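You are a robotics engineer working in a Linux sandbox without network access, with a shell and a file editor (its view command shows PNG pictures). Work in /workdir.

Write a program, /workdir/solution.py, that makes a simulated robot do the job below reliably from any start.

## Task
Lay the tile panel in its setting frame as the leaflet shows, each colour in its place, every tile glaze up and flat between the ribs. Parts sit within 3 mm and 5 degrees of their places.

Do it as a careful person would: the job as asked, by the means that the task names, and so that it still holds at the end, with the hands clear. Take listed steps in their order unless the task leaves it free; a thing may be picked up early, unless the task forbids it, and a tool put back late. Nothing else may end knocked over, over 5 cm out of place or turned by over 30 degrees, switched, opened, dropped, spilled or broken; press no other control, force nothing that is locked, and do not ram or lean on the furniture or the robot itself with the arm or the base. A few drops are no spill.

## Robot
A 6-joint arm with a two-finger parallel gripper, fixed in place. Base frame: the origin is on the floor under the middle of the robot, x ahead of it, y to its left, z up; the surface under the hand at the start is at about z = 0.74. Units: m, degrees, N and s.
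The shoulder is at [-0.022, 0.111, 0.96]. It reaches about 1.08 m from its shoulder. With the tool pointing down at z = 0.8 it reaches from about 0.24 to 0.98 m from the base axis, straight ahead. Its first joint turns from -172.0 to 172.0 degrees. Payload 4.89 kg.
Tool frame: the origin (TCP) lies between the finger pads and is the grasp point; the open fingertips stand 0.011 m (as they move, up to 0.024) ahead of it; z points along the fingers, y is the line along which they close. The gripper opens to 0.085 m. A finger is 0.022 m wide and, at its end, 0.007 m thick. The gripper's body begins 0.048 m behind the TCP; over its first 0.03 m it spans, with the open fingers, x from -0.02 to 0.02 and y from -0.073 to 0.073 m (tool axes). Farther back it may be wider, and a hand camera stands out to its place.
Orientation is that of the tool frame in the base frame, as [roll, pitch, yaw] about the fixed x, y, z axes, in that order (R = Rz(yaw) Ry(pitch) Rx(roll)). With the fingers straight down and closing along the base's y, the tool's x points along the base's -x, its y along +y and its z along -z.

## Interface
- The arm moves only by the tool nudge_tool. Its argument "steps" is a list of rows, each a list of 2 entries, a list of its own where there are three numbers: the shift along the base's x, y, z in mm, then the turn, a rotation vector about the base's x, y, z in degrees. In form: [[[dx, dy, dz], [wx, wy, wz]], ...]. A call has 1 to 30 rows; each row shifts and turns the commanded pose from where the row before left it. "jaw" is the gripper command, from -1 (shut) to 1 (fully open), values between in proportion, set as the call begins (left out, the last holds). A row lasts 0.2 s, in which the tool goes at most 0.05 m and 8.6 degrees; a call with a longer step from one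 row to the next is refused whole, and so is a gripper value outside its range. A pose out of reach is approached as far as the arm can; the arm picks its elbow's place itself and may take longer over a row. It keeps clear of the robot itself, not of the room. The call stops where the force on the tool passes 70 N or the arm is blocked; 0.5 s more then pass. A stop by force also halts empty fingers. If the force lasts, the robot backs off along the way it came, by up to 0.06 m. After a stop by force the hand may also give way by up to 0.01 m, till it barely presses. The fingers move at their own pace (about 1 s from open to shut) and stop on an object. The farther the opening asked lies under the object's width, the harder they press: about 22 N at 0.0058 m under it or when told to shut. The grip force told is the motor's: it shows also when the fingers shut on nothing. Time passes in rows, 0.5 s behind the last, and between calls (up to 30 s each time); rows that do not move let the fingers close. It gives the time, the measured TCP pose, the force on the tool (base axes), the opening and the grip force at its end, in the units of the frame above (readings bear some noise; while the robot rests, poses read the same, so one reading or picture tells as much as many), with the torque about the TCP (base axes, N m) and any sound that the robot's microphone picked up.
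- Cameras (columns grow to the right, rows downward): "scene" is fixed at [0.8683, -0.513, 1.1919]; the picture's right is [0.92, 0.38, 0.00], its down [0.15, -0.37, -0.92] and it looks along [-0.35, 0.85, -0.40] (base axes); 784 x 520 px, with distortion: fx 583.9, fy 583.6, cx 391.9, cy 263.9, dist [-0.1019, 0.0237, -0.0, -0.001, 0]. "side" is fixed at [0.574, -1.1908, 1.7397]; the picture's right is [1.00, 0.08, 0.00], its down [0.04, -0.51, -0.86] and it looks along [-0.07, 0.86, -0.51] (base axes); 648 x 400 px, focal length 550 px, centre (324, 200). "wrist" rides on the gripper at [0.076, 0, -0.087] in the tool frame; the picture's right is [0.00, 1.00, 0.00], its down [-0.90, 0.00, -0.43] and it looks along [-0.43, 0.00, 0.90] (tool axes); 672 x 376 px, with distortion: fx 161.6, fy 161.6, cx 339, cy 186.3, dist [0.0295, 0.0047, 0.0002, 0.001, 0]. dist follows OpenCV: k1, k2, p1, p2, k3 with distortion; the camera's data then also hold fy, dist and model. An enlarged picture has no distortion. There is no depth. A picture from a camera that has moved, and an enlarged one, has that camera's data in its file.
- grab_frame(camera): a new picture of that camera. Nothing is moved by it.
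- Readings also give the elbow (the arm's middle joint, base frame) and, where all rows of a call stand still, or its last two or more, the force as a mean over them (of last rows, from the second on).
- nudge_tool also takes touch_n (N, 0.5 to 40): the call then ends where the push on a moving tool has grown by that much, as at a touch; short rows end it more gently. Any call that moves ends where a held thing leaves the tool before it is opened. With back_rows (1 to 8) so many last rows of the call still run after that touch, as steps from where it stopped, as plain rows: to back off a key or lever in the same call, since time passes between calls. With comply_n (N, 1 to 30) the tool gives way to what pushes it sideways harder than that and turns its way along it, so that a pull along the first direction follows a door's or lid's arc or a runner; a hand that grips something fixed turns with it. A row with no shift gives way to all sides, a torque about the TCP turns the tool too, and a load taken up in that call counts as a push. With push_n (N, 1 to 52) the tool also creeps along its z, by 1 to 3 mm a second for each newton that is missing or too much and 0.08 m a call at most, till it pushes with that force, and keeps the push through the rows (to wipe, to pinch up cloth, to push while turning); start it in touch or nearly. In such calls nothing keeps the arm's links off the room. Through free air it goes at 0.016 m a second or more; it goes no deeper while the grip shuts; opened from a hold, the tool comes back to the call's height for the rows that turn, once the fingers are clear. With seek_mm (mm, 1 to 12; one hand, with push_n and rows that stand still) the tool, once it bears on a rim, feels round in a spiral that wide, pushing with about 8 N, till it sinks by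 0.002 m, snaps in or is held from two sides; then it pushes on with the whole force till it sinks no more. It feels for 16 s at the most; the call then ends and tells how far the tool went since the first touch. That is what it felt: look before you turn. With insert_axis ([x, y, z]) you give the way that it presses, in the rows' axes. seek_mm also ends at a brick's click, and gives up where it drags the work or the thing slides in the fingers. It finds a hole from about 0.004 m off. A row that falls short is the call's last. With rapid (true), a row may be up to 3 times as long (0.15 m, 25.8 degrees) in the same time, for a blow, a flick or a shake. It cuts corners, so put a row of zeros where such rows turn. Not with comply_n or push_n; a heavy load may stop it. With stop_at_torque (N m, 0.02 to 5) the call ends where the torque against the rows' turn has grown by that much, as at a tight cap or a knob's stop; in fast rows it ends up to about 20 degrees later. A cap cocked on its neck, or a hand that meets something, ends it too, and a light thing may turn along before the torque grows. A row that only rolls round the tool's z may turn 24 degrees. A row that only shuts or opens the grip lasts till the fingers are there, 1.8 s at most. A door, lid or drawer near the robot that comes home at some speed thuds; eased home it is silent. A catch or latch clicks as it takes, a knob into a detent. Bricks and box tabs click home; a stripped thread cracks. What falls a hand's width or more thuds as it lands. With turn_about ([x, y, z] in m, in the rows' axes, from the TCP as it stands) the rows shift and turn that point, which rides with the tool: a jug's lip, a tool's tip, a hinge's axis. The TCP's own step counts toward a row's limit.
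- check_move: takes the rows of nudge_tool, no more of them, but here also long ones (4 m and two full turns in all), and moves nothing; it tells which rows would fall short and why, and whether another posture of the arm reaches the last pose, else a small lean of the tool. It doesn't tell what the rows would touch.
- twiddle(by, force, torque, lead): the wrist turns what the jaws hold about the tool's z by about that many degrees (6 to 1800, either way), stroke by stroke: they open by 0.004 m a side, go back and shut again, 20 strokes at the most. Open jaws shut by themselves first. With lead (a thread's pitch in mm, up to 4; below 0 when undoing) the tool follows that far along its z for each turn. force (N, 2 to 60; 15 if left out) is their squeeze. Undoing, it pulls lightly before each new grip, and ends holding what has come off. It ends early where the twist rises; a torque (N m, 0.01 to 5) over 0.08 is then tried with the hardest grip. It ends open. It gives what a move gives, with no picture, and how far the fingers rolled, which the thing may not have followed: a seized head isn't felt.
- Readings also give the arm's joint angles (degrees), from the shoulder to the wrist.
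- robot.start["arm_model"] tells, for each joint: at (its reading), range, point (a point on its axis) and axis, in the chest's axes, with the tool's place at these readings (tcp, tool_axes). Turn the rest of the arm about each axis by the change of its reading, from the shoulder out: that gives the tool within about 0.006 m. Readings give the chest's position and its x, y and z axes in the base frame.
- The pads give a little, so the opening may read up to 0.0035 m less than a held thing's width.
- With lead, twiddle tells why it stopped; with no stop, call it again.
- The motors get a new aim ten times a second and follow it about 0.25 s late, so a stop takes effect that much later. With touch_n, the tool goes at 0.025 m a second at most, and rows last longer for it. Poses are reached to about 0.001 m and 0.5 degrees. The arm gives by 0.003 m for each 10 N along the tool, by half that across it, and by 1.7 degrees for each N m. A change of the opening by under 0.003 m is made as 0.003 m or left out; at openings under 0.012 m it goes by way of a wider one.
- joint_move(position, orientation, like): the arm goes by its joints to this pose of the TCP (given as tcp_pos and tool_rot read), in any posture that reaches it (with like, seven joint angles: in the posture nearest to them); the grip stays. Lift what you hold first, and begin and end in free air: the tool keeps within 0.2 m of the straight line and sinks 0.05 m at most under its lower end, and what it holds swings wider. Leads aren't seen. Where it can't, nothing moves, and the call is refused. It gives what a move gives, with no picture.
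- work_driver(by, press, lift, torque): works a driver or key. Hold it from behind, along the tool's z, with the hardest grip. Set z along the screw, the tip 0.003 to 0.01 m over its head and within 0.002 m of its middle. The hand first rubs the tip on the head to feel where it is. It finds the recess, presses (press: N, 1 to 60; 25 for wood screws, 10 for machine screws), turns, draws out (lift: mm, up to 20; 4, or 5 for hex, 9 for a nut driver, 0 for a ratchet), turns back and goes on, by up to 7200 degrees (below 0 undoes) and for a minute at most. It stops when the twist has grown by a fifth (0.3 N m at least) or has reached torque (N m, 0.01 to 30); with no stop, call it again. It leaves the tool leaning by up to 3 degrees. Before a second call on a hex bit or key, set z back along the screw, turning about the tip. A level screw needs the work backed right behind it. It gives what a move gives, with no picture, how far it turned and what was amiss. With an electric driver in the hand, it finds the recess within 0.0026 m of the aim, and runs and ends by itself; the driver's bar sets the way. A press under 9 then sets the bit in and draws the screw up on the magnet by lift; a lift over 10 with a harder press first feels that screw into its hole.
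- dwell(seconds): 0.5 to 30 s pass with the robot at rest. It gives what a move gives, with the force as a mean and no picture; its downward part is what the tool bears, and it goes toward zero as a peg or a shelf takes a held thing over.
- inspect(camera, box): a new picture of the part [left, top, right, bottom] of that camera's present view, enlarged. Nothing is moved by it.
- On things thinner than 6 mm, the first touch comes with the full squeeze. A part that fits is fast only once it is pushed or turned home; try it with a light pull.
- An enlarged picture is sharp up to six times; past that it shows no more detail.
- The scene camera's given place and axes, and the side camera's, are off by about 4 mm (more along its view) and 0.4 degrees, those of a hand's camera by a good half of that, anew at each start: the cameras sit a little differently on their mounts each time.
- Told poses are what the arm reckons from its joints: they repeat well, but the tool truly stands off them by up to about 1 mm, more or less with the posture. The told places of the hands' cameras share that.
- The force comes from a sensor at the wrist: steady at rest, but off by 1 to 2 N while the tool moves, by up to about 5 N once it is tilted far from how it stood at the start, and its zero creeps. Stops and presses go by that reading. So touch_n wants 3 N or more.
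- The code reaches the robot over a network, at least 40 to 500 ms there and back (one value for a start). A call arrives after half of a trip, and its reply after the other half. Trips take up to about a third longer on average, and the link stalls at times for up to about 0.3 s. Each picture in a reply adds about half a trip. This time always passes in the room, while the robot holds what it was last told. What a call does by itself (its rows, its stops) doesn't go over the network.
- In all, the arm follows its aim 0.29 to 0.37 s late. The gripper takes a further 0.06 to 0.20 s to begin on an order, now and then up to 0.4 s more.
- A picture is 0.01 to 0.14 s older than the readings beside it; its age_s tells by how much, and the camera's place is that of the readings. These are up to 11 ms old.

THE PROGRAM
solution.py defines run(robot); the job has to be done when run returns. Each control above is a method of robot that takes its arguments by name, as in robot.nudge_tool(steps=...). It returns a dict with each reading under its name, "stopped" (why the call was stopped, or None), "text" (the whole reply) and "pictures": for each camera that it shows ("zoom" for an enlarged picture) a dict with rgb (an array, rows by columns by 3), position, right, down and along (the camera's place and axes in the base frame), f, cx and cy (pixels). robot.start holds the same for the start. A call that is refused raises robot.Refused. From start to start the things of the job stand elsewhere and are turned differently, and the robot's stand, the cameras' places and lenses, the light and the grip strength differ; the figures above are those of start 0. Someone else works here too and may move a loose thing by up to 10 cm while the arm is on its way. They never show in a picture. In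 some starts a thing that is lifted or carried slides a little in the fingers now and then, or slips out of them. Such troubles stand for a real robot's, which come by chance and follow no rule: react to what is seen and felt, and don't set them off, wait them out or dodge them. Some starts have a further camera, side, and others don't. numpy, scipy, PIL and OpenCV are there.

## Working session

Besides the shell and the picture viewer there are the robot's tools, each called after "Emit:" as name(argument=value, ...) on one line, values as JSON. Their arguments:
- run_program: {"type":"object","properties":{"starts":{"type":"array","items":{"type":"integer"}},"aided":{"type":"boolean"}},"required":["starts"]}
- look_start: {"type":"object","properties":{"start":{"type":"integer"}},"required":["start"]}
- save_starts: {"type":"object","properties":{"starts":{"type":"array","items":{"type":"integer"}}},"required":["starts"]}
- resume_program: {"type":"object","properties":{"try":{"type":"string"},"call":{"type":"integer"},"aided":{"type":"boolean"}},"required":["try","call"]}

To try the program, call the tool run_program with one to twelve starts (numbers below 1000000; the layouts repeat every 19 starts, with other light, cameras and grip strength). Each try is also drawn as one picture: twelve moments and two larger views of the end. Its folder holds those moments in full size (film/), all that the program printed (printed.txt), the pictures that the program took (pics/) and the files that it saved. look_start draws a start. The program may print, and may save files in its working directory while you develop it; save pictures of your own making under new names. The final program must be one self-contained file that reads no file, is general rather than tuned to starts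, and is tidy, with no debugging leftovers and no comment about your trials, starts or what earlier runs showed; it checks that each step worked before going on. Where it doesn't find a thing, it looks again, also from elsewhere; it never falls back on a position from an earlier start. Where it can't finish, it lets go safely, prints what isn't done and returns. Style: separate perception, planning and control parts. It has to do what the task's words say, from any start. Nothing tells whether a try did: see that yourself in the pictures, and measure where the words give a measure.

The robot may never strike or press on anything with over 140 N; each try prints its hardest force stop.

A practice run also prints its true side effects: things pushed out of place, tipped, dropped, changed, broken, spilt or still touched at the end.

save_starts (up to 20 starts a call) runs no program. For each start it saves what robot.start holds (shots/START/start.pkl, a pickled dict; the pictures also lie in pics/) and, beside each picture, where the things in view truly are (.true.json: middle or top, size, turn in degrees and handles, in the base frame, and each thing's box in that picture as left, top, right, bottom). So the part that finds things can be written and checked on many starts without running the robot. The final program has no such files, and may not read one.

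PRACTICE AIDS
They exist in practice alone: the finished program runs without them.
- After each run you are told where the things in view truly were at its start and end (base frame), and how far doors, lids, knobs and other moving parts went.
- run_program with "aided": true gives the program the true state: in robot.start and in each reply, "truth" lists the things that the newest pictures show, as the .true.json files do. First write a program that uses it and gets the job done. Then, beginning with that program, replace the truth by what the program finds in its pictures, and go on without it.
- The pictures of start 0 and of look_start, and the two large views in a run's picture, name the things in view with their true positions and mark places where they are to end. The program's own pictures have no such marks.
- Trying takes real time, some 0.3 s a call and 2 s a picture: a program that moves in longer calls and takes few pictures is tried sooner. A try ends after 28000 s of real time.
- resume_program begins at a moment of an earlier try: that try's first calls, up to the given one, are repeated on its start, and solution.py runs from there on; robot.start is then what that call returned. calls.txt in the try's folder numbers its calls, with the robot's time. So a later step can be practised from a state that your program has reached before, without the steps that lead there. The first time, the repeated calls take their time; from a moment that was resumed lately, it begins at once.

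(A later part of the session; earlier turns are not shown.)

```bash
cd /workdir && ls && cat build.sh && wc -l src/* && cat src/1_job.py
```

```text
__pycache__
build.sh
cal1.py
dev.py
devtail.py
lib.py
mont.py
offs.json
pics
reach.py
replay.py
rp.py
runs
shots
solution.py
src
start0
t2.py
t3.py
t4.py
t5.py
t6.py
t7.py
t_frame.py
t_survey.py
v
x_play.txt
x_survey.txt
xlib.py
#!/bin/sh
cd /workdir; cat src/[1-9]_*.py > lib.py; cp lib.py solution.py
[ "$1" = dev ] && cat src/z_dev.txt >> solution.py
[ -n "$2" ] && cat $2 >> solution.py
python3 -m pyflakes lib.py 2>/dev/null; python3 -c "import lib"
  229 src/1_job.py
  526 src/2_perception.py
  253 src/3_planning.py
  116 src/4_control.py
  394 src/5_main.py
    6 src/z_dev.txt
 1524 total
"""Lay the herringbone tile panel in its setting frame, as its leaflet shows.

The laid tiles leave no room for a finger, so each tile is held by the top of its sides,
measured in the hand, lined up just over the ribs, let in, and pressed to feel that it lies flat.

Lengths are in metres and angles in degrees. Unless said otherwise, coordinates are the panel's:
origin on the bench under the middle of the frame, x to the right, y away from FRONT, z up.
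"""
import itertools
from dataclasses import dataclass, replace
from functools import partial

import cv2
import numpy as np
from scipy import ndimage, optimize
from scipy.spatial.transform import Rotation

# ======================================================================================
# The parts and the design
# ======================================================================================

TILE_WIDTH, TILE_LENGTH, TILE_THICK, TILE_BEVEL = 0.038, 0.080, 0.011, 0.002
SHAPES = {"long": (TILE_LENGTH, TILE_WIDTH), "square": (TILE_WIDTH, TILE_WIDTH)}

COLUMNS, ROWS, PITCH = 8, 4, 0.042
FRAME_HALF = np.array([0.175, 0.091])
FLOOR_Z, RIB_Z, RIB_WIDTH = 0.005, 0.009, 0.0023
BEAD_Z = RIB_Z - RIB_WIDTH / 2
LAID_Z = FLOOR_Z + TILE_THICK
BRACKET_ARM, BRACKET_THICK = 0.030, 0.0085
BENCH_HEIGHTS = np.arange(0.70, 0.801, 0.02)

# The leaflet's two laying steps. Each entry: colour, first column, first row, columns, rows.
LEAFLET = (
    (("white", 0, 3, 1, 1), ("grey", 0, 1, 1, 2), ("grey", 1, 2, 1, 2), ("grey", 2, 3, 1, 1),
     ("green", 0, 0, 2, 1), ("green", 1, 1, 2, 1), ("green", 2, 2, 2, 1), ("green", 3, 3, 2, 1),
     ("white", 2, 0, 1, 1), ("white", 3, 0, 1, 2)),
    (("white", 4, 1, 1, 2), ("white", 5, 2, 1, 2), ("grey", 4, 0, 2, 1), ("grey", 5, 1, 2, 1),
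     ("grey", 6, 2, 2, 1), ("green", 7, 0, 1, 2), ("white", 6, 3, 1, 1), ("green", 6, 0, 1, 1),
     ("grey", 7, 3, 1, 1)),
)

UP = np.array([0.0, 0.0, 1.0])


def spin(axis, angle):
    """Rotation matrix for a turn about the axis 'x', 'y' or 'z'."""
    c, s = np.cos(np.radians(angle)), np.sin(np.radians(angle))
    return np.array({"x": [[1, 0, 0], [0, c, -s], [0, s, c]],
                     "y": [[c, 0, s], [0, 1, 0], [-s, 0, c]],
                     "z": [[c, -s, 0], [s, c, 0], [0, 0, 1]]}[axis])


def wrap(angle, period=360.0):
    return (angle + period / 2) % period - period / 2


def unit(vectors):
    return vectors / np.linalg.norm(vectors, axis=-1, keepdims=True)


@dataclass(frozen=True, eq=False)
class Pose:
    """A rigid placement: position p, and the axes as the columns of R."""
    p: np.ndarray
    R: np.ndarray

    @staticmethod
    def flat(x, y, z, yaw=0.0):
        return Pose(np.array([x, y, z], float), spin("z", yaw))

    @staticmethod
    def step(values):
        """From a shift and a rotation vector in radians."""
        return Pose(np.array(values[:3], float), Rotation.from_rotvec(values[3:6]).as_matrix())

    def __matmul__(self, other):
        return Pose(self.apply(other.p), self.R @ other.R)

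    def inverse(self):
        return Pose(-self.p @ self.R, self.R.T)

    def apply(self, points):
        return np.asarray(points) @ self.R.T + self.p

    def local(self, points):
        return (np.asarray(points) - self.p) @ self.R

    @property
    def yaw(self):
        return np.degrees(np.arctan2(self.R[1, 0], self.R[0, 0]))

    @property
    def tilt(self):
        return np.degrees(np.arccos(min(1.0, abs(self.R[2, 2]))))


@dataclass(frozen=True, eq=False)
class Tile:
    """A tile, or the place for one. Its own x runs along its length."""
    shape: str
    pose: Pose
    votes: tuple = ()    # the colours it was seen to have, the newest first

    @property
    def colour(self):
        return max(self.votes, key=self.votes.count, default="")

    @property
    def half(self):
        return np.array([*SHAPES[self.shape], TILE_THICK]) / 2

    @property
    def kind(self):
        return f"{self.colour} {self.shape}"

    @property
    def symmetry(self):
        return 180.0 if self.shape == "long" else 90.0

    @property
    def on_bench(self):
        """Whether it lies flat on the bench itself."""
        return self.corners[:, 2].max() < TILE_THICK + 0.0015

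    def top_points(self, inset=0.0, count=5):
        """A grid over the upper face."""
        x, y = (np.linspace(inset - h, h - inset, count) for h in self.half[:2])
        return self.pose.apply([(a, b, self.half[2]) for a in x for b in y])

    @property
    def corners(self):
        return self.pose.apply(list(itertools.product(*zip(-self.half, self.half))))

    def gap(self, points):
        """How far outside the tile's footprint the points lie; below zero inside it."""
        return box_gap(self.pose.local(points)[..., :2], self.half[:2])

    def clearance(self, points):
        """How far beside or above the tile the points lie."""
        return np.maximum(self.gap(points), self.pose.local(points)[..., 2] - self.half[2])

    def apart(self, other):
        """The largest distance between matching corners, seen from above."""
        turn = abs(wrap(self.pose.yaw - other.pose.yaw, self.symmetry))
        return np.linalg.norm((self.pose.p - other.pose.p)[:2]) + np.radians(turn) * self.half[0]

    def overlaps(self, other, depth=0.006):
        return min(self.gap(other.top_points()).min(), other.gap(self.top_points()).min()) < -depth


def box_gap(points, half):
    outside = np.abs(points) - half
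    return np.linalg.norm(np.maximum(outside, 0), axis=-1) + np.minimum(outside.max(axis=-1), 0)


def make_place(colour, column, row, columns, rows):
    x, y = (column + (columns - COLUMNS) / 2) * PITCH, (row + (rows - ROWS) / 2) * PITCH
    pose = Pose.flat(x, y, FLOOR_Z + TILE_THICK / 2, 90.0 if rows >= columns else 0.0)
    return Tile("long" if columns * rows == 2 else "square", pose, (colour,))


STEPS = [[make_place(*entry) for entry in step] for step in LEAFLET]
PLACES = [place for step in STEPS for place in step]


def rib_samples():
    """Points along the bright beads on top of the ribs, and the directions across them."""
    owner = np.zeros((COLUMNS, ROWS), int)
    for index, (_, column, row, columns, rows) in enumerate(itertools.chain(*LEAFLET)):
        owner[column:column + columns, row:row + rows] = index
    points, across = [], []
    for (i, j), share in itertools.product(np.ndindex(COLUMNS, ROWS), (0.22, 0.41, 0.59, 0.78)):
        if i + 1 < COLUMNS and owner[i, j] != owner[i + 1, j]:
            points.append((i + 1, j + share))
            across.append((1.0, 0.0, 0.0))
        if j + 1 < ROWS and owner[i, j] != owner[i, j + 1]:
            points.append((i + share, j + 1))
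            across.append((0.0, 1.0, 0.0))
    points = (np.array(points) - (COLUMNS / 2, ROWS / 2)) * PITCH
    return np.c_[points, np.full(len(points), BEAD_Z)], np.array(across)


RIB_POINTS, RIB_ACROSS = rib_samples()

# ======================================================================================
# The hand's shape (tool coordinates)
# ======================================================================================

MAX_OPENING, FINGER_HALF_WIDTH, FINGER_THICK = 0.085, 0.011, 0.0075


def fingertip(opening):
    """How far ahead of the TCP the fingers end; they swing forward as they close."""
    return np.sqrt(0.057 ** 2 - (opening / 2 - 0.0056) ** 2) - 0.0325


def finger_points(opening, side):
    tip = fingertip(opening)
    return np.array([(x, side * (opening / 2 + y), tip - z)
                     for x in np.linspace(-FINGER_HALF_WIDTH, FINGER_HALF_WIDTH, 5)
                     for y in (0.0, FINGER_THICK) for z in (0.0, 0.006, 0.012)])


def tip_points(opening):
    return np.vstack([finger_points(opening, side) for side in (-1, 1)])


def linkage_points(opening, side):
    tip = fingertip(opening)
    return np.array([(sign * x, side * y, z) for sign in (-1, 1) for x, y, z in (
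        (0.012, opening / 2, tip - 0.010), (0.012, opening / 2 + 0.011, tip - 0.010),
        (0.020, opening / 2 - 0.002, tip - 0.040), (0.020, opening / 2 + 0.024, tip - 0.040),
        (0.020, 0.060 + 0.15 * opening, -0.060), (0.020, 0.0, -0.050))])


BODY_POINTS = np.array(
    [(r * np.cos(a), r * np.sin(a), z) for r, z in ((0.040, -0.09), (0.042, -0.17), (0.050, -0.26))
     for a in np.radians(np.arange(0, 360, 30))]
    + [(x, y, z) for y in (-0.016, 0.016) for x, z in (
        (-0.057, -0.080), (-0.057, -0.120), (0.065, -0.090), (0.088, -0.080), (0.100, -0.105))])


def hand_points(opening):
    return np.vstack([tip_points(opening), linkage_points(opening, -1), linkage_points(opening, 1),
                      BODY_POINTS])
```

```bash
cd /workdir && cat src/2_perception.py
```

```text
# ======================================================================================
# Perception
# ======================================================================================

# From log RGB to tones: lightness, warmth (red over blue) and greenness.
TONE_MATRIX = np.array([[1 / 3, 1 / 3, 1 / 3], [0.7, 0.0, -0.7], [-0.5, 1.0, -0.5]], np.float32)


def told_camera(picture):
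    axes = np.array([picture["right"], picture["down"], picture["along"]], float).T
    return Pose(np.array(picture["position"], float), Rotation.from_matrix(axes).as_matrix())


class View:
    """An undistorted picture and its camera's pose. Tones are NaN where nothing can be seen."""

    def __init__(self, picture, pose):
        self.pose = pose
        self.K = np.array([[picture["f"], 0, picture["cx"]], [0, picture["f"], picture["cy"]], [0, 0, 1]])
        logs = np.log(np.asarray(picture["rgb"], np.float32) + 12)
        self.tones = cv2.GaussianBlur(logs @ TONE_MATRIX.T, (0, 0), 0.7)

    def hide(self, points):
        """Blanks the outline of a convex thing in front of the camera."""
        mask = np.zeros(self.tones.shape[:2], np.uint8)
        pixels = np.clip(self.project(points), -20000, 20000).astype(np.int32)
        cv2.fillConvexPoly(mask, cv2.convexHull(pixels), 1)
        self.tones[cv2.dilate(mask, np.ones((5, 5), np.uint8)) > 0] = np.nan

    def project(self, points):
        image = self.pose.local(points) @ self.K.T
        return image[..., :2] / np.maximum(image[..., 2:], 1e-4)

    def sample(self, points):
        points = np.asarray(points)
        pixels = self.project(points).reshape(-1, points.shape[-2], 2).astype(np.float32)
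        tones = cv2.remap(self.tones, pixels, None, cv2.INTER_LINEAR, borderValue=(np.nan,) * 3)
        return tones.reshape(points.shape)

    def plan(self, plane, size, cell):
        """The tones on a plane, around its origin: columns run along its x, rows along its y."""
        corner = plane.apply([-(size[0] - 1) / 2 * cell, -(size[1] - 1) / 2 * cell, 0.0])
        axes = np.c_[plane.R[:, :2] * cell, corner - self.pose.p]
        matrix = self.K @ self.pose.R.T @ axes
        tones = cv2.warpPerspective(self.tones, matrix, size, borderValue=(np.nan,) * 3,
                                    flags=cv2.INTER_LINEAR | cv2.WARP_INVERSE_MAP)
        depth = matrix[2, 0] * np.arange(size[0]) + matrix[2, 1] * np.arange(size[1])[:, None]
        tones[depth + matrix[2, 2] <= 0] = np.nan
        return tones


def plan_point(plane, size, cell, row, column):
    return plane.apply([(column - (size[0] - 1) / 2) * cell, (row - (size[1] - 1) / 2) * cell, 0.0])


def shifted(image, columns, rows):
    """Each pixel takes the value found that far from it."""
    matrix = np.array([[1, 0, columns], [0, 1, rows]], np.float32)
    return cv2.warpAffine(image, matrix, image.shape[1::-1], flags=cv2.INTER_LINEAR | cv2.WARP_INVERSE_MAP)


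def mean_box(image, columns, rows):
    return cv2.blur(image, (int(columns) | 1, int(rows) | 1), borderType=cv2.BORDER_CONSTANT)


def robust_solve(jacobian, offsets, prior, noise):
    """Least squares that discounts outliers, given the likely size of each unknown and each error."""
    solution = np.zeros(jacobian.shape[1])
    for spread in (8, 4, 2, 1.5, 1.5):
        weights = 1 / (1 + ((offsets - jacobian @ solution) / (spread * noise)) ** 2) / noise ** 2
        normal = jacobian.T @ (jacobian * weights[:, None]) + np.diag(1 / np.square(prior))
        solution = np.linalg.solve(normal, jacobian.T @ (weights * offsets))
    return solution


def peak_offsets(scores, offsets):
    """For each row of scores, where its peak lies, to a fraction of a step, and its index."""
    best = np.clip(scores.argmax(axis=1), 1, len(offsets) - 2)
    low, mid, high = (scores[np.arange(len(best)), best + k] for k in (-1, 0, 1))
    fraction = np.clip((high - low) / np.maximum(2 * (2 * mid - low - high), 1e-9), -1, 1)
    return offsets[best] + fraction * (offsets[1] - offsets[0]), best


# ---- the frame -------------------------------------------------------------------------

def frame_guesses(view, middle, span, heights, count):
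    """Poses of dark rectangles of the frame's size on a lighter ground, the likeliest first."""
    cell = 0.005
    size = (int(span / cell),) * 2
    half, strip = FRAME_HALF / cell, 0.008 / cell
    found = []
    for z, yaw in itertools.product(heights, range(0, 180, 3)):
        plane = Pose.flat(middle[0], middle[1], z + RIB_Z, yaw)
        light = view.plan(plane, size, cell)[..., 0]
        seen = np.isfinite(light).astype(np.float32)
        light = np.nan_to_num(light)
        contrasts = []
        for axis, box in ((0, (1, 1.8 * half[1])), (1, (1.8 * half[0], 1))):
            offset = np.eye(2)[axis]
            valid = shifted(seen, *offset * strip) * shifted(seen, *-offset * strip) > 0.99
            rise = (shifted(light, *offset * strip) - shifted(light, *-offset * strip)) * valid
            rise = mean_box(np.clip(rise, -0.8, 0.8), *box)
            contrasts += [sign * shifted(rise, *sign * offset * half) for sign in (-1, 1)]
        score = np.min(contrasts, axis=0) + np.mean(contrasts, axis=0)
        row, column = np.unravel_index(score.argmax(), score.shape)
        x, y, _ = plan_point(plane, size, cell, row, column)
        found.append((score[row, column], Pose.flat(x, y, z, yaw)))
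    guesses = []
    for score, pose in sorted(found, key=lambda item: -item[0]):
        if score > 0.4 and all(np.linalg.norm(pose.p - other.p) > 0.15 for other in guesses):
            guesses.append(pose)
    return guesses[:count]


def sight_ribs(view, frame, reach):
    """Finds the beads within reach of where a frame at this pose has them.

    Returns their indices and, in the camera's coordinates, the planes of sight that hold them."""
    points, along = frame.apply(RIB_POINTS), np.cross(RIB_ACROSS, UP) @ frame.R.T
    across = unit(np.cross(along, points - view.pose.p))
    step = RIB_WIDTH / 10
    offsets = np.arange(-reach - RIB_WIDTH, reach + RIB_WIDTH, step)
    lines = points[:, None] + offsets[:, None] * across[:, None]
    profiles = np.mean([view.sample(lines + t * along[:, None])[..., 0]
                        for t in np.linspace(-0.003, 0.003, 5)], axis=0)
    slope = np.nan_to_num(ndimage.gaussian_filter1d(profiles, 1.5, axis=1, order=1))
    rise, fall = np.maximum(slope[:, :-10], 0), np.maximum(-slope[:, 10:], 0)
    found, best = peak_offsets(np.sqrt(rise * fall), offsets[5:-5])
    strength = np.minimum(rise, fall)[np.arange(len(best)), best]
    indices = np.nonzero(strength > 0.025)[0]
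    rays = points + found[:, None] * across - view.pose.p
    return indices, unit(np.cross(along, rays))[indices] @ view.pose.R


def rib_errors(camera, frame, sighting):
    indices, planes = sighting
    return np.sum(camera.local(frame.apply(RIB_POINTS[indices])) * planes, axis=1)


def fit_frame(view, guess):
    """Refines a frame's pose on its beads. Returns it and the share of them that it explains."""
    frame, errors = guess, np.zeros(0)
    for reach in (0.014, 0.008, 0.003, 0.002):
        sighting = sight_ribs(view, frame, reach)
        if len(sighting[0]) < 20:
            return guess, 0.0
        fit = optimize.least_squares(
            lambda v, start=frame, seen=sighting: rib_errors(
                view.pose, start @ Pose.step([v[0], v[1], v[2], 0, 0, v[3]]), seen),
            np.zeros(4), loss="soft_l1", f_scale=0.0004, x_scale=0.001, gtol=None)
        frame, errors = frame @ Pose.step([*fit.x[:3], 0, 0, fit.x[3]]), fit.fun
    allowed = 0.0005 + 0.001 * np.linalg.norm(view.pose.p - frame.p)
    return frame, np.sum(np.abs(errors) < allowed) / len(RIB_POINTS)


def locate_frame(view, middle, span, heights):
    """The frame's pose, or None. The ribs prove that it is the frame and tell which side is FRONT."""
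    fits = [fit_frame(view, guess @ Pose.flat(0, 0, 0, turn))
            for z in heights for guess in frame_guesses(view, middle, span, [z], 1)
            for turn in (0, 180)]
    frame, share = max(fits, key=lambda fit: fit[1], default=(None, 0.0))
    return frame if share > 0.55 else None


def calibrate(views, touched):
    """Corrects the frame's pose, now near the origin, and the mount of the hand's camera.

    touched is a point on the frame's floor that the fingers felt: it ties heights to them.
    Returns the two corrections and the typical error that is left, and moves the views to match."""
    told = [view.pose for view in views]
    prior = np.array([0.003] * 3 + [0.006] * 3)
    values, frame = np.zeros(12), Pose.flat(0, 0, 0)
    for reach in (0.008, 0.003, 0.0015):
        sightings = [sight_ribs(view, Pose.flat(0, 0, 0), reach) for view in views]

        def errors(v, seen=sightings):
            placed, mounted = Pose.step(v[:6]), Pose.step(v[6:])
            ribs = [rib_errors(camera @ mounted, placed, one) for camera, one in zip(told, seen)]
            height = placed.local(touched)[2] - FLOOR_Z
            level = np.repeat(0.2 * v[3:5], 20)
            return np.concatenate(ribs + [np.full(20, height), level, 0.0002 * v[6:] / prior])

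        fit = optimize.least_squares(errors, values, loss="soft_l1", f_scale=0.0003,
                                     x_scale=0.001, gtol=None)
        values, frame, mount = fit.x, Pose.step(fit.x[:6]), Pose.step(fit.x[6:])
        for view, camera in zip(views, told):
            view.pose = frame.inverse() @ camera @ mount
    ribs = np.abs(fit.fun[:sum(len(indices) for indices, _ in sightings)])
    return frame, mount, np.median(ribs) if len(ribs) > 20 * len(views) else np.inf


# ---- tiles -----------------------------------------------------------------------------

EDGE_FAINT, EDGE_CLEAR = 0.01, 0.04    # change of tone per millimetre


def edge_evidence(slope):
    """From 0 for no edge toward 1 for a very strong one."""
    excess = np.maximum(slope - EDGE_FAINT, 0)
    return excess / (excess + EDGE_CLEAR)


def edge_maps(tones):
    """For a plan with 1 mm cells: evidence of edges across its columns, and across its rows."""
    slopes = []
    for order in ((1, 0), (0, 1)):
        slope = cv2.Sobel(tones, cv2.CV_32F, *order, scale=1 / 8)
        slopes.append(np.nan_to_num(np.sqrt(cv2.transform(slope * slope, np.ones((1, 3))))))
    return [edge_evidence(slopes[axis] - slopes[1 - axis]) for axis in (0, 1)]


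def tile_guesses(view, palette, middle, span, support=0.0, shapes=SHAPES, threshold=0.25):
    """Outlines of tiles that lie level at the height support, as (score, tile), the best first."""
    cell = 0.001
    size = (int(span / cell),) * 2
    ramp = (np.arange(size[0]) - (size[0] - 1) / 2) * cell
    found = []
    for yaw in np.arange(0, 90, 3.0):
        planes = [Pose.flat(middle[0], middle[1], support + z, yaw)
                  for z in (TILE_BEVEL, TILE_THICK - TILE_BEVEL / 2)]
        plans = [view.plan(plane, size, cell) for plane in planes]
        foot, top = map(edge_maps, plans)
        wood = palette.is_wood(plans[1]).astype(np.float32)
        eye = planes[0].local(view.pose.p)
        sides = {}
        for axis, sign in itertools.product((0, 1), (-1, 1)):
            # A side that faces the camera shows its foot, any other its top.
            facing = np.expand_dims(sign * (eye[axis] - ramp) > 0, axis)
            slack = np.ones((1, 3) if axis == 0 else (3, 1), np.uint8)
            sides[axis, sign] = cv2.dilate(np.where(facing, foot[axis], top[axis]), slack)
        for shape, turn in (("long", 0), ("long", 90), ("square", 0)):
            if shape not in shapes:
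                continue
            extent = np.array(SHAPES[shape][::-1 if turn else 1]) / cell
            evidence = []
            for (axis, sign), side in sides.items():
                box = np.where(np.arange(2) == axis, 1, extent - 6)
                evidence.append(shifted(mean_box(side, *box), *np.eye(2)[axis] * sign * extent / 2))
            clutter = mean_box(np.maximum(*top), *extent - 12) + 2 * mean_box(wood, *extent - 4)
            score = (np.min(evidence, axis=0) + np.mean(evidence, axis=0)) / 2 - clutter
            peaks = (score > threshold) & (score == cv2.dilate(score, np.ones((15, 15), np.uint8)))
            for row, column in zip(*np.nonzero(peaks)):
                x, y, _ = plan_point(planes[0], size, cell, row, column)
                pose = Pose.flat(x, y, support + TILE_THICK / 2, yaw + turn)
                found.append((score[row, column], Tile(shape, pose)))
    guesses = []
    for score, tile in sorted(found, key=lambda item: -item[0]):
        if all(tile.shape != other.shape or tile.apart(other) > 0.008 for _, other in guesses):
            guesses.append((score, tile))
    return guesses


def outline(tile, eye):
    """Points on a tile's silhouette, with the directions along and across it, and their sides."""
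    core = tile.half - TILE_BEVEL
    local_eye = tile.pose.local(eye)
    points, along, outward, sides = [], [], [], []
    for side, (axis, sign) in enumerate(itertools.product((0, 1), (-1, 1))):
        level = -1 if sign * local_eye[axis] > core[axis] else 1
        tangent, normal = np.eye(3)[1 - axis], sign * np.eye(3)[axis]
        stretch = core[1 - axis] - 0.005
        for t in np.linspace(-stretch, stretch, int(stretch / 0.0035) + 1):
            points.append(normal * core + tangent * t + level * core[2] * UP)
            along.append(tangent)
            outward.append(normal + level * UP)
            sides.append(side)
    points, along = np.array(points), np.array(along)
    across = unit(np.cross(along, points - local_eye))
    across *= np.sign(np.sum(across * outward, axis=1))[:, None]
    return (tile.pose.apply(points + TILE_BEVEL * across), along @ tile.pose.R.T,
            across @ tile.pose.R.T, np.array(sides))


def edge_profiles(view, points, along, across, reach):
    """The change of tone per millimetre on short lines across the given edges."""
    step = 0.00015
    offsets = np.arange(-reach - 4 * step, reach + 4.5 * step, step)
    lines = points[:, None] + offsets[:, None] * across[:, None]
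    tones = np.mean([view.sample(lines + t * along[:, None])
                     for t in np.linspace(-0.003, 0.003, 7)], axis=0)
    slope = ndimage.gaussian_filter1d(tones, 1.3, axis=1, order=1, mode="nearest")
    return offsets, np.linalg.norm(slope, axis=2) * 0.001 / step


LEVEL_PRIOR = (0.004, 0.004, 1e-6, 1e-6, 1e-6, 0.08)


def fit_tile(views, tile, prior=LEVEL_PRIOR, reaches=(0.003, 0.0015, 0.001, 0.001)):
    """Fits a tile's silhouette to the edges in the views.

    prior: how far it may shift (m) and turn (rad) on its own axes. Returns the tile and, for
    each side, the share of its visible length that lies on an edge (NaN if hidden)."""
    start, total = tile.pose, np.zeros(6)
    for reach in reaches:
        parts = []
        for view in views:
            points, along, across, side = outline(tile, view.pose.p)
            offsets, slopes = edge_profiles(view, points, along, across, reach)
            seen = np.isfinite(slopes).all(axis=1)
            slopes = np.nan_to_num(slopes)
            found, best = peak_offsets(slopes * np.exp(-0.5 * (offsets / reach) ** 2), offsets)
            local, normal = tile.pose.local(points), across @ tile.pose.R
            # A tile's foot is blurred by its shadow and its own side, so it counts for less.
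            doubt = np.where(local[:, 2] < 0, 2.0, 1.0)
            pixel = np.linalg.norm(points - view.pose.p, axis=1) / view.K[0, 0]
            parts.append([column[seen] for column in (
                np.c_[normal, np.cross(local, normal)], found, side, doubt, pixel,
                slopes[np.arange(len(best)), best] > EDGE_CLEAR)])
        rows, misses, sides, doubt, pixel, good = map(np.concatenate, zip(*parts))
        change = robust_solve(rows[good], (misses + rows @ total)[good], prior, doubt[good] * reach / 6) - total
        total = total + change
        tile = replace(tile, pose=start @ Pose.step(total))
    on_edge = good & (np.abs(misses - rows @ change) < doubt * np.clip(pixel, 0.0005, 0.0008))
    return tile, np.array([on_edge[sides == k].mean() if np.any(sides == k) else np.nan
                           for k in range(4)])


def best_match(views, tile, turns, shifts, penalties):
    """Of the tile turned about its middle and then shifted in all these ways, the one most on edges."""
    by_side = []
    for view in views:
        points, _, across, sides = outline(tile, view.pose.p)
        moved = ((points - tile.pose.p) @ turns.transpose(0, 2, 1))[:, None] + tile.pose.p + shifts[:, None]
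        change = view.sample(moved + 0.0005 * across) - view.sample(moved - 0.0005 * across)
        evidence = edge_evidence(np.nan_to_num(np.linalg.norm(change, axis=-1)) / 2)
        by_side += [evidence[..., sides == k].mean(axis=-1) for k in range(4)]
    scores = np.mean(by_side, axis=0) + 0.5 * np.min(by_side, axis=0) - penalties
    turn, shift = np.unravel_index(scores.argmax(), scores.shape)
    return replace(tile, pose=Pose(tile.pose.p + shifts[shift], turns[turn] @ tile.pose.R))


def find_in_hand(view, tool, held):
    """Measures a held tile, which may have slid or pivoted between the pads; None if it isn't seen.

    Both held and the result are in tool coordinates."""
    def fit(guess, shift, turn):
        own = np.abs(held.pose.R.T)
        return fit_tile([view], guess, np.r_[own @ shift, own @ turn], (0.0012, 0.001, 0.001))

    expected = replace(held, pose=tool @ held.pose)
    tile, sides = fit(expected, (0.001, 0.0005, 0.0001), (0.0005, 0.0005, 0.003))
    ends = slice(0, 2) if abs(held.pose.R[0, 0]) > 0.7 else slice(2, 4)
    if not (np.all(sides[ends] > 0.7) and np.all(sides > 0.2)):
        pitches = np.arange(-30, 31, 2.0)
        turns = Rotation.from_rotvec(np.outer(pitches, tool.R[:, 1]), degrees=True).as_matrix()
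        slides = np.array([(x, 0.0, z) for x in range(-20, 21) for z in range(-6, 9)]) / 1000
        penalties = 0.004 * np.abs(pitches)[:, None] + np.abs(slides) @ [5.0, 0.0, 12.0]
        guess = best_match([view], expected, turns, slides @ tool.R.T, penalties)
        tile, sides = fit(guess, (0.001, 0.0005, 0.0005), (0.001, 0.01, 0.005))
    return replace(tile, pose=tool.inverse() @ tile.pose) if np.mean(sides) > 0.6 else None


def face_tones(view, tile):
    """The tones seen on a tile's upper face."""
    tones = view.sample(tile.top_points(inset=0.005, count=9))
    return tones[np.isfinite(tones[:, 0])]


class Palette:
    """Tells wood and glazes apart, by comparison with the bench and the neutral frame."""

    def __init__(self, view):
        ribs = view.sample(RIB_POINTS)
        ring = [(x, sign * (FRAME_HALF[1] + y), 0.0) for x in np.linspace(-0.13, 0.13, 30)
                for y in (0.014, 0.022) for sign in (-1, 1)]
        self.neutral = np.nanmedian(ribs, axis=0)[1:]
        self.wood = np.nanmedian(view.sample(ring), axis=0)[1:] - self.neutral

    def woodiness(self, tones):
        """About 1 for the bench's hue and 0 for a neutral one."""
        return (tones[..., 1:] - self.neutral) @ self.wood / (self.wood @ self.wood)

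    def greenness(self, tones):
        return tones[..., 2] - self.neutral[1]

    def is_wood(self, tones):
        return (self.woodiness(tones) > 0.5) & (self.greenness(tones) < self.wood[1] + 0.12)

    def is_green(self, face):
        """Glare whitens part of a face, so its greener part counts."""
        return np.percentile(self.greenness(face), 65) > 0.13

    def is_gone(self, view, tile):
        """Whether bare bench shows where the tile lay."""
        face = face_tones(view, tile)
        return len(face) > 20 and self.is_wood(face).mean() > 0.4

    def glaze(self, view, tile):
        """The colour of a tile that lies on the bench, or None if it shows no glaze."""
        face = face_tones(view, tile)
        around = view.sample(tile.top_points(inset=-0.028, count=21) - [0, 0, TILE_THICK])
        around = around[self.is_wood(around)]
        if len(face) < 30 or len(around) < 20 or self.is_wood(face).mean() > 0.1:
            return None
        if self.is_green(face):
            return "green"
        return "white" if np.median(face[:, 0]) - np.median(around[:, 0]) > 0.2 else "grey"


def on_frame(points, margin=0.0):
    return box_gap(np.asarray(points)[..., :2], FRAME_HALF) < margin


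def find_loose_tiles(view, palette, middle, span):
    """The tiles that lie flat on the bench in a square of this span."""
    found = []
    for _, guess in tile_guesses(view, palette, middle, span):
        if on_frame(guess.top_points(), -0.003).any() or not palette.glaze(view, guess):
            continue
        tile, sides = fit_tile([view], guess)
        colour = palette.glaze(view, tile)
        if colour and np.all(sides >= 0.3) and sides.mean() >= 0.6:
            found.append((sides.mean() + 0.3 * (tile.shape == "long"), replace(tile, votes=(colour,))))
    tiles = []
    for _, tile in sorted(found, key=lambda item: -item[0]):
        if not any(tile.overlaps(other) for other in tiles):
            tiles.append(tile)
    return tiles


def merge_tiles(known, found):
    """Brings known tiles up to date with those just found. A square may be half of a long tile."""
    tiles = list(known)
    for new in found:
        rivals = [old for old in tiles if old.overlaps(new)]
        if new.shape == "square" and any(old.shape == "long" for old in rivals):
            continue
        same = [old for old in rivals if old.shape == new.shape and old.apart(new) < 0.008]
        tiles = [old for old in tiles if old not in rivals]
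        tiles.append(replace(new, votes=new.votes + (same[0].votes if same else ())))
    return tiles


def find_stray(views, palette, lost, middle, span, known):
    """A tile like the lost one that rests, perhaps askew, on the frame or on other tiles; or None."""
    def is_plausible(tile):
        corners = tile.corners
        face = np.vstack([face_tones(view, tile) for view in views])
        return (np.all(corners[:, 2] > FLOOR_Z * on_frame(corners) - 0.002) and len(face) > 60
                and palette.is_green(face) == (lost.colour == "green")
                and not any(tile.shape == other.shape and tile.apart(other) < 0.004
                            and abs(tile.pose.p[2] - other.pose.p[2]) < 0.0018 for other in known))

    tilts = np.array([(a, b, 0.0) for a in range(-21, 22, 3) for b in range(-21, 22, 3)])
    found = []
    for view, support in itertools.product(views, (0.005, 0.011, 0.016)):
        for _, guess in tile_guesses(view, palette, middle, span, support, [lost.shape], 0.05)[:10]:
            turns = Rotation.from_rotvec(tilts @ guess.pose.R.T, degrees=True).as_matrix()
            sight = (guess.pose.p - view.pose.p) / (guess.pose.p - view.pose.p)[2]
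            shifts = np.array([rise * sight + (x, y, 0) for rise in np.arange(-4.5, 5, 1.5)
                               for x in (-0.8, 0, 0.8) for y in (-0.8, 0, 0.8)]) / 1000
            guess = best_match(views, guess, turns, shifts, 0.002 * np.abs(tilts).sum(axis=1)[:, None])
            tile, sides = fit_tile(views, guess, (0.002,) * 3 + (0.04,) * 3, (0.002, 0.0012, 0.001))
            if np.all(sides > 0.35) and sides.mean() > 0.6 and is_plausible(tile):
                found.append((sides.mean(), replace(tile, votes=lost.votes)))
    return max(found, key=lambda item: item[0], default=(0.0, None))[1]


def wrong_colours(view, palette):
    """The places of the finished panel that do not show their colour."""
    faces = [face_tones(view, place) for place in PLACES]
    light = np.array([np.median(face[:, 0]) if len(face) else np.nan for face in faces])
    between = np.mean([np.nanmedian(light[[place.colour == colour for place in PLACES]])
                       for colour in ("white", "grey")])
    seen = ["green" if len(face) and palette.is_green(face) else "white" if value > between else "grey"
            for face, value in zip(faces, light)]
    return [place for place, colour in zip(PLACES, seen) if colour != place.colour]


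class BenchMap:
    """Where the bare bench has been seen. Whatever else stands on or behind it is an obstacle."""

    CELL, SIZE = 0.002, (800, 400)
    END_ROOM = 0.07    # how far the hand may stand out over the bench's ends

    def __init__(self):
        self.plane = Pose.flat(0, 0, 0)
        x, y = ((np.arange(n) - (n - 1) / 2) * self.CELL for n in self.SIZE)
        self.grid = np.stack([*np.meshgrid(x, y), np.zeros(self.SIZE[::-1])], axis=-1)
        self.bare = on_frame(self.grid, 0.012)
        self.low = self.tall = self.inside = None

    def add(self, view, palette, tiles):
        wood = palette.is_wood(view.plan(self.plane, self.SIZE, self.CELL))
        near = np.linalg.norm(self.grid[..., :2] - view.pose.p[:2], axis=-1) < 1.6 * view.pose.p[2]
        self.bare |= wood & near
        for tile in tiles:
            corners = np.vstack([tile.top_points(-0.005, 2) - [0, 0, z] for z in (0, TILE_THICK)])
            shadow = view.pose.p + (corners - view.pose.p) / (1 - corners[:, 2:] / view.pose.p[2])
            patch = np.zeros(self.bare.shape, np.uint8)
            cv2.fillConvexPoly(patch, cv2.convexHull(self._cells(shadow).astype(np.int32)), 1)
            self.bare |= patch > 0
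        self._derive()

    def _cells(self, points):
        return np.asarray(points)[..., :2] / self.CELL + (np.array(self.SIZE) - 1) / 2

    def _distances(self, blocked):
        out, into = (cv2.distanceTransform(mask.astype(np.uint8), cv2.DIST_L2, 5)
                     for mask in (~blocked, blocked))
        return (out - into) * self.CELL

    def _derive(self):
        def opened(mask, width):
            disc = cv2.getStructuringElement(cv2.MORPH_ELLIPSE, (int(width / self.CELL) | 1,) * 2)
            return cv2.morphologyEx(mask.astype(np.uint8), cv2.MORPH_OPEN, disc) > 0

        labels, _ = ndimage.label(opened(self.bare, 0.006))
        bench = labels == labels[self.SIZE[1] // 2, self.SIZE[0] // 2]
        x, y = self.grid[..., 0], self.grid[..., 1]
        band, gaps = np.abs(y[:, 0]) < FRAME_HALF[1], np.where(bench, np.nan, x)
        left = np.percentile(np.nanmax(np.where(x < 0, gaps, np.nan)[band], axis=1), 90) + 0.006
        right = np.percentile(np.nanmin(np.where(x > 0, gaps, np.nan)[band], axis=1), 10) - 0.006
        front = max(y[bench].min(), -FRAME_HALF[1] - 0.045) + 0.004
        within = (x > left) & (x < right) & (y > front)
        beyond = (x < left - self.END_ROOM) | (x > right + self.END_ROOM)
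        unknown = ~bench & (y > front)
        self.low = self._distances(opened(unknown & (within | (x > right + 0.015)), 0.008))
        self.tall = self._distances(opened(~opened(bench, 0.02) & (y > front) & (within | beyond), 0.05))
        self.inside = self._distances(~(bench & within))

    def lookup(self, field, points):
        cells = self._cells(points)
        return ndimage.map_coordinates(field, [cells[..., 1], cells[..., 0]], order=1, mode="nearest")
```

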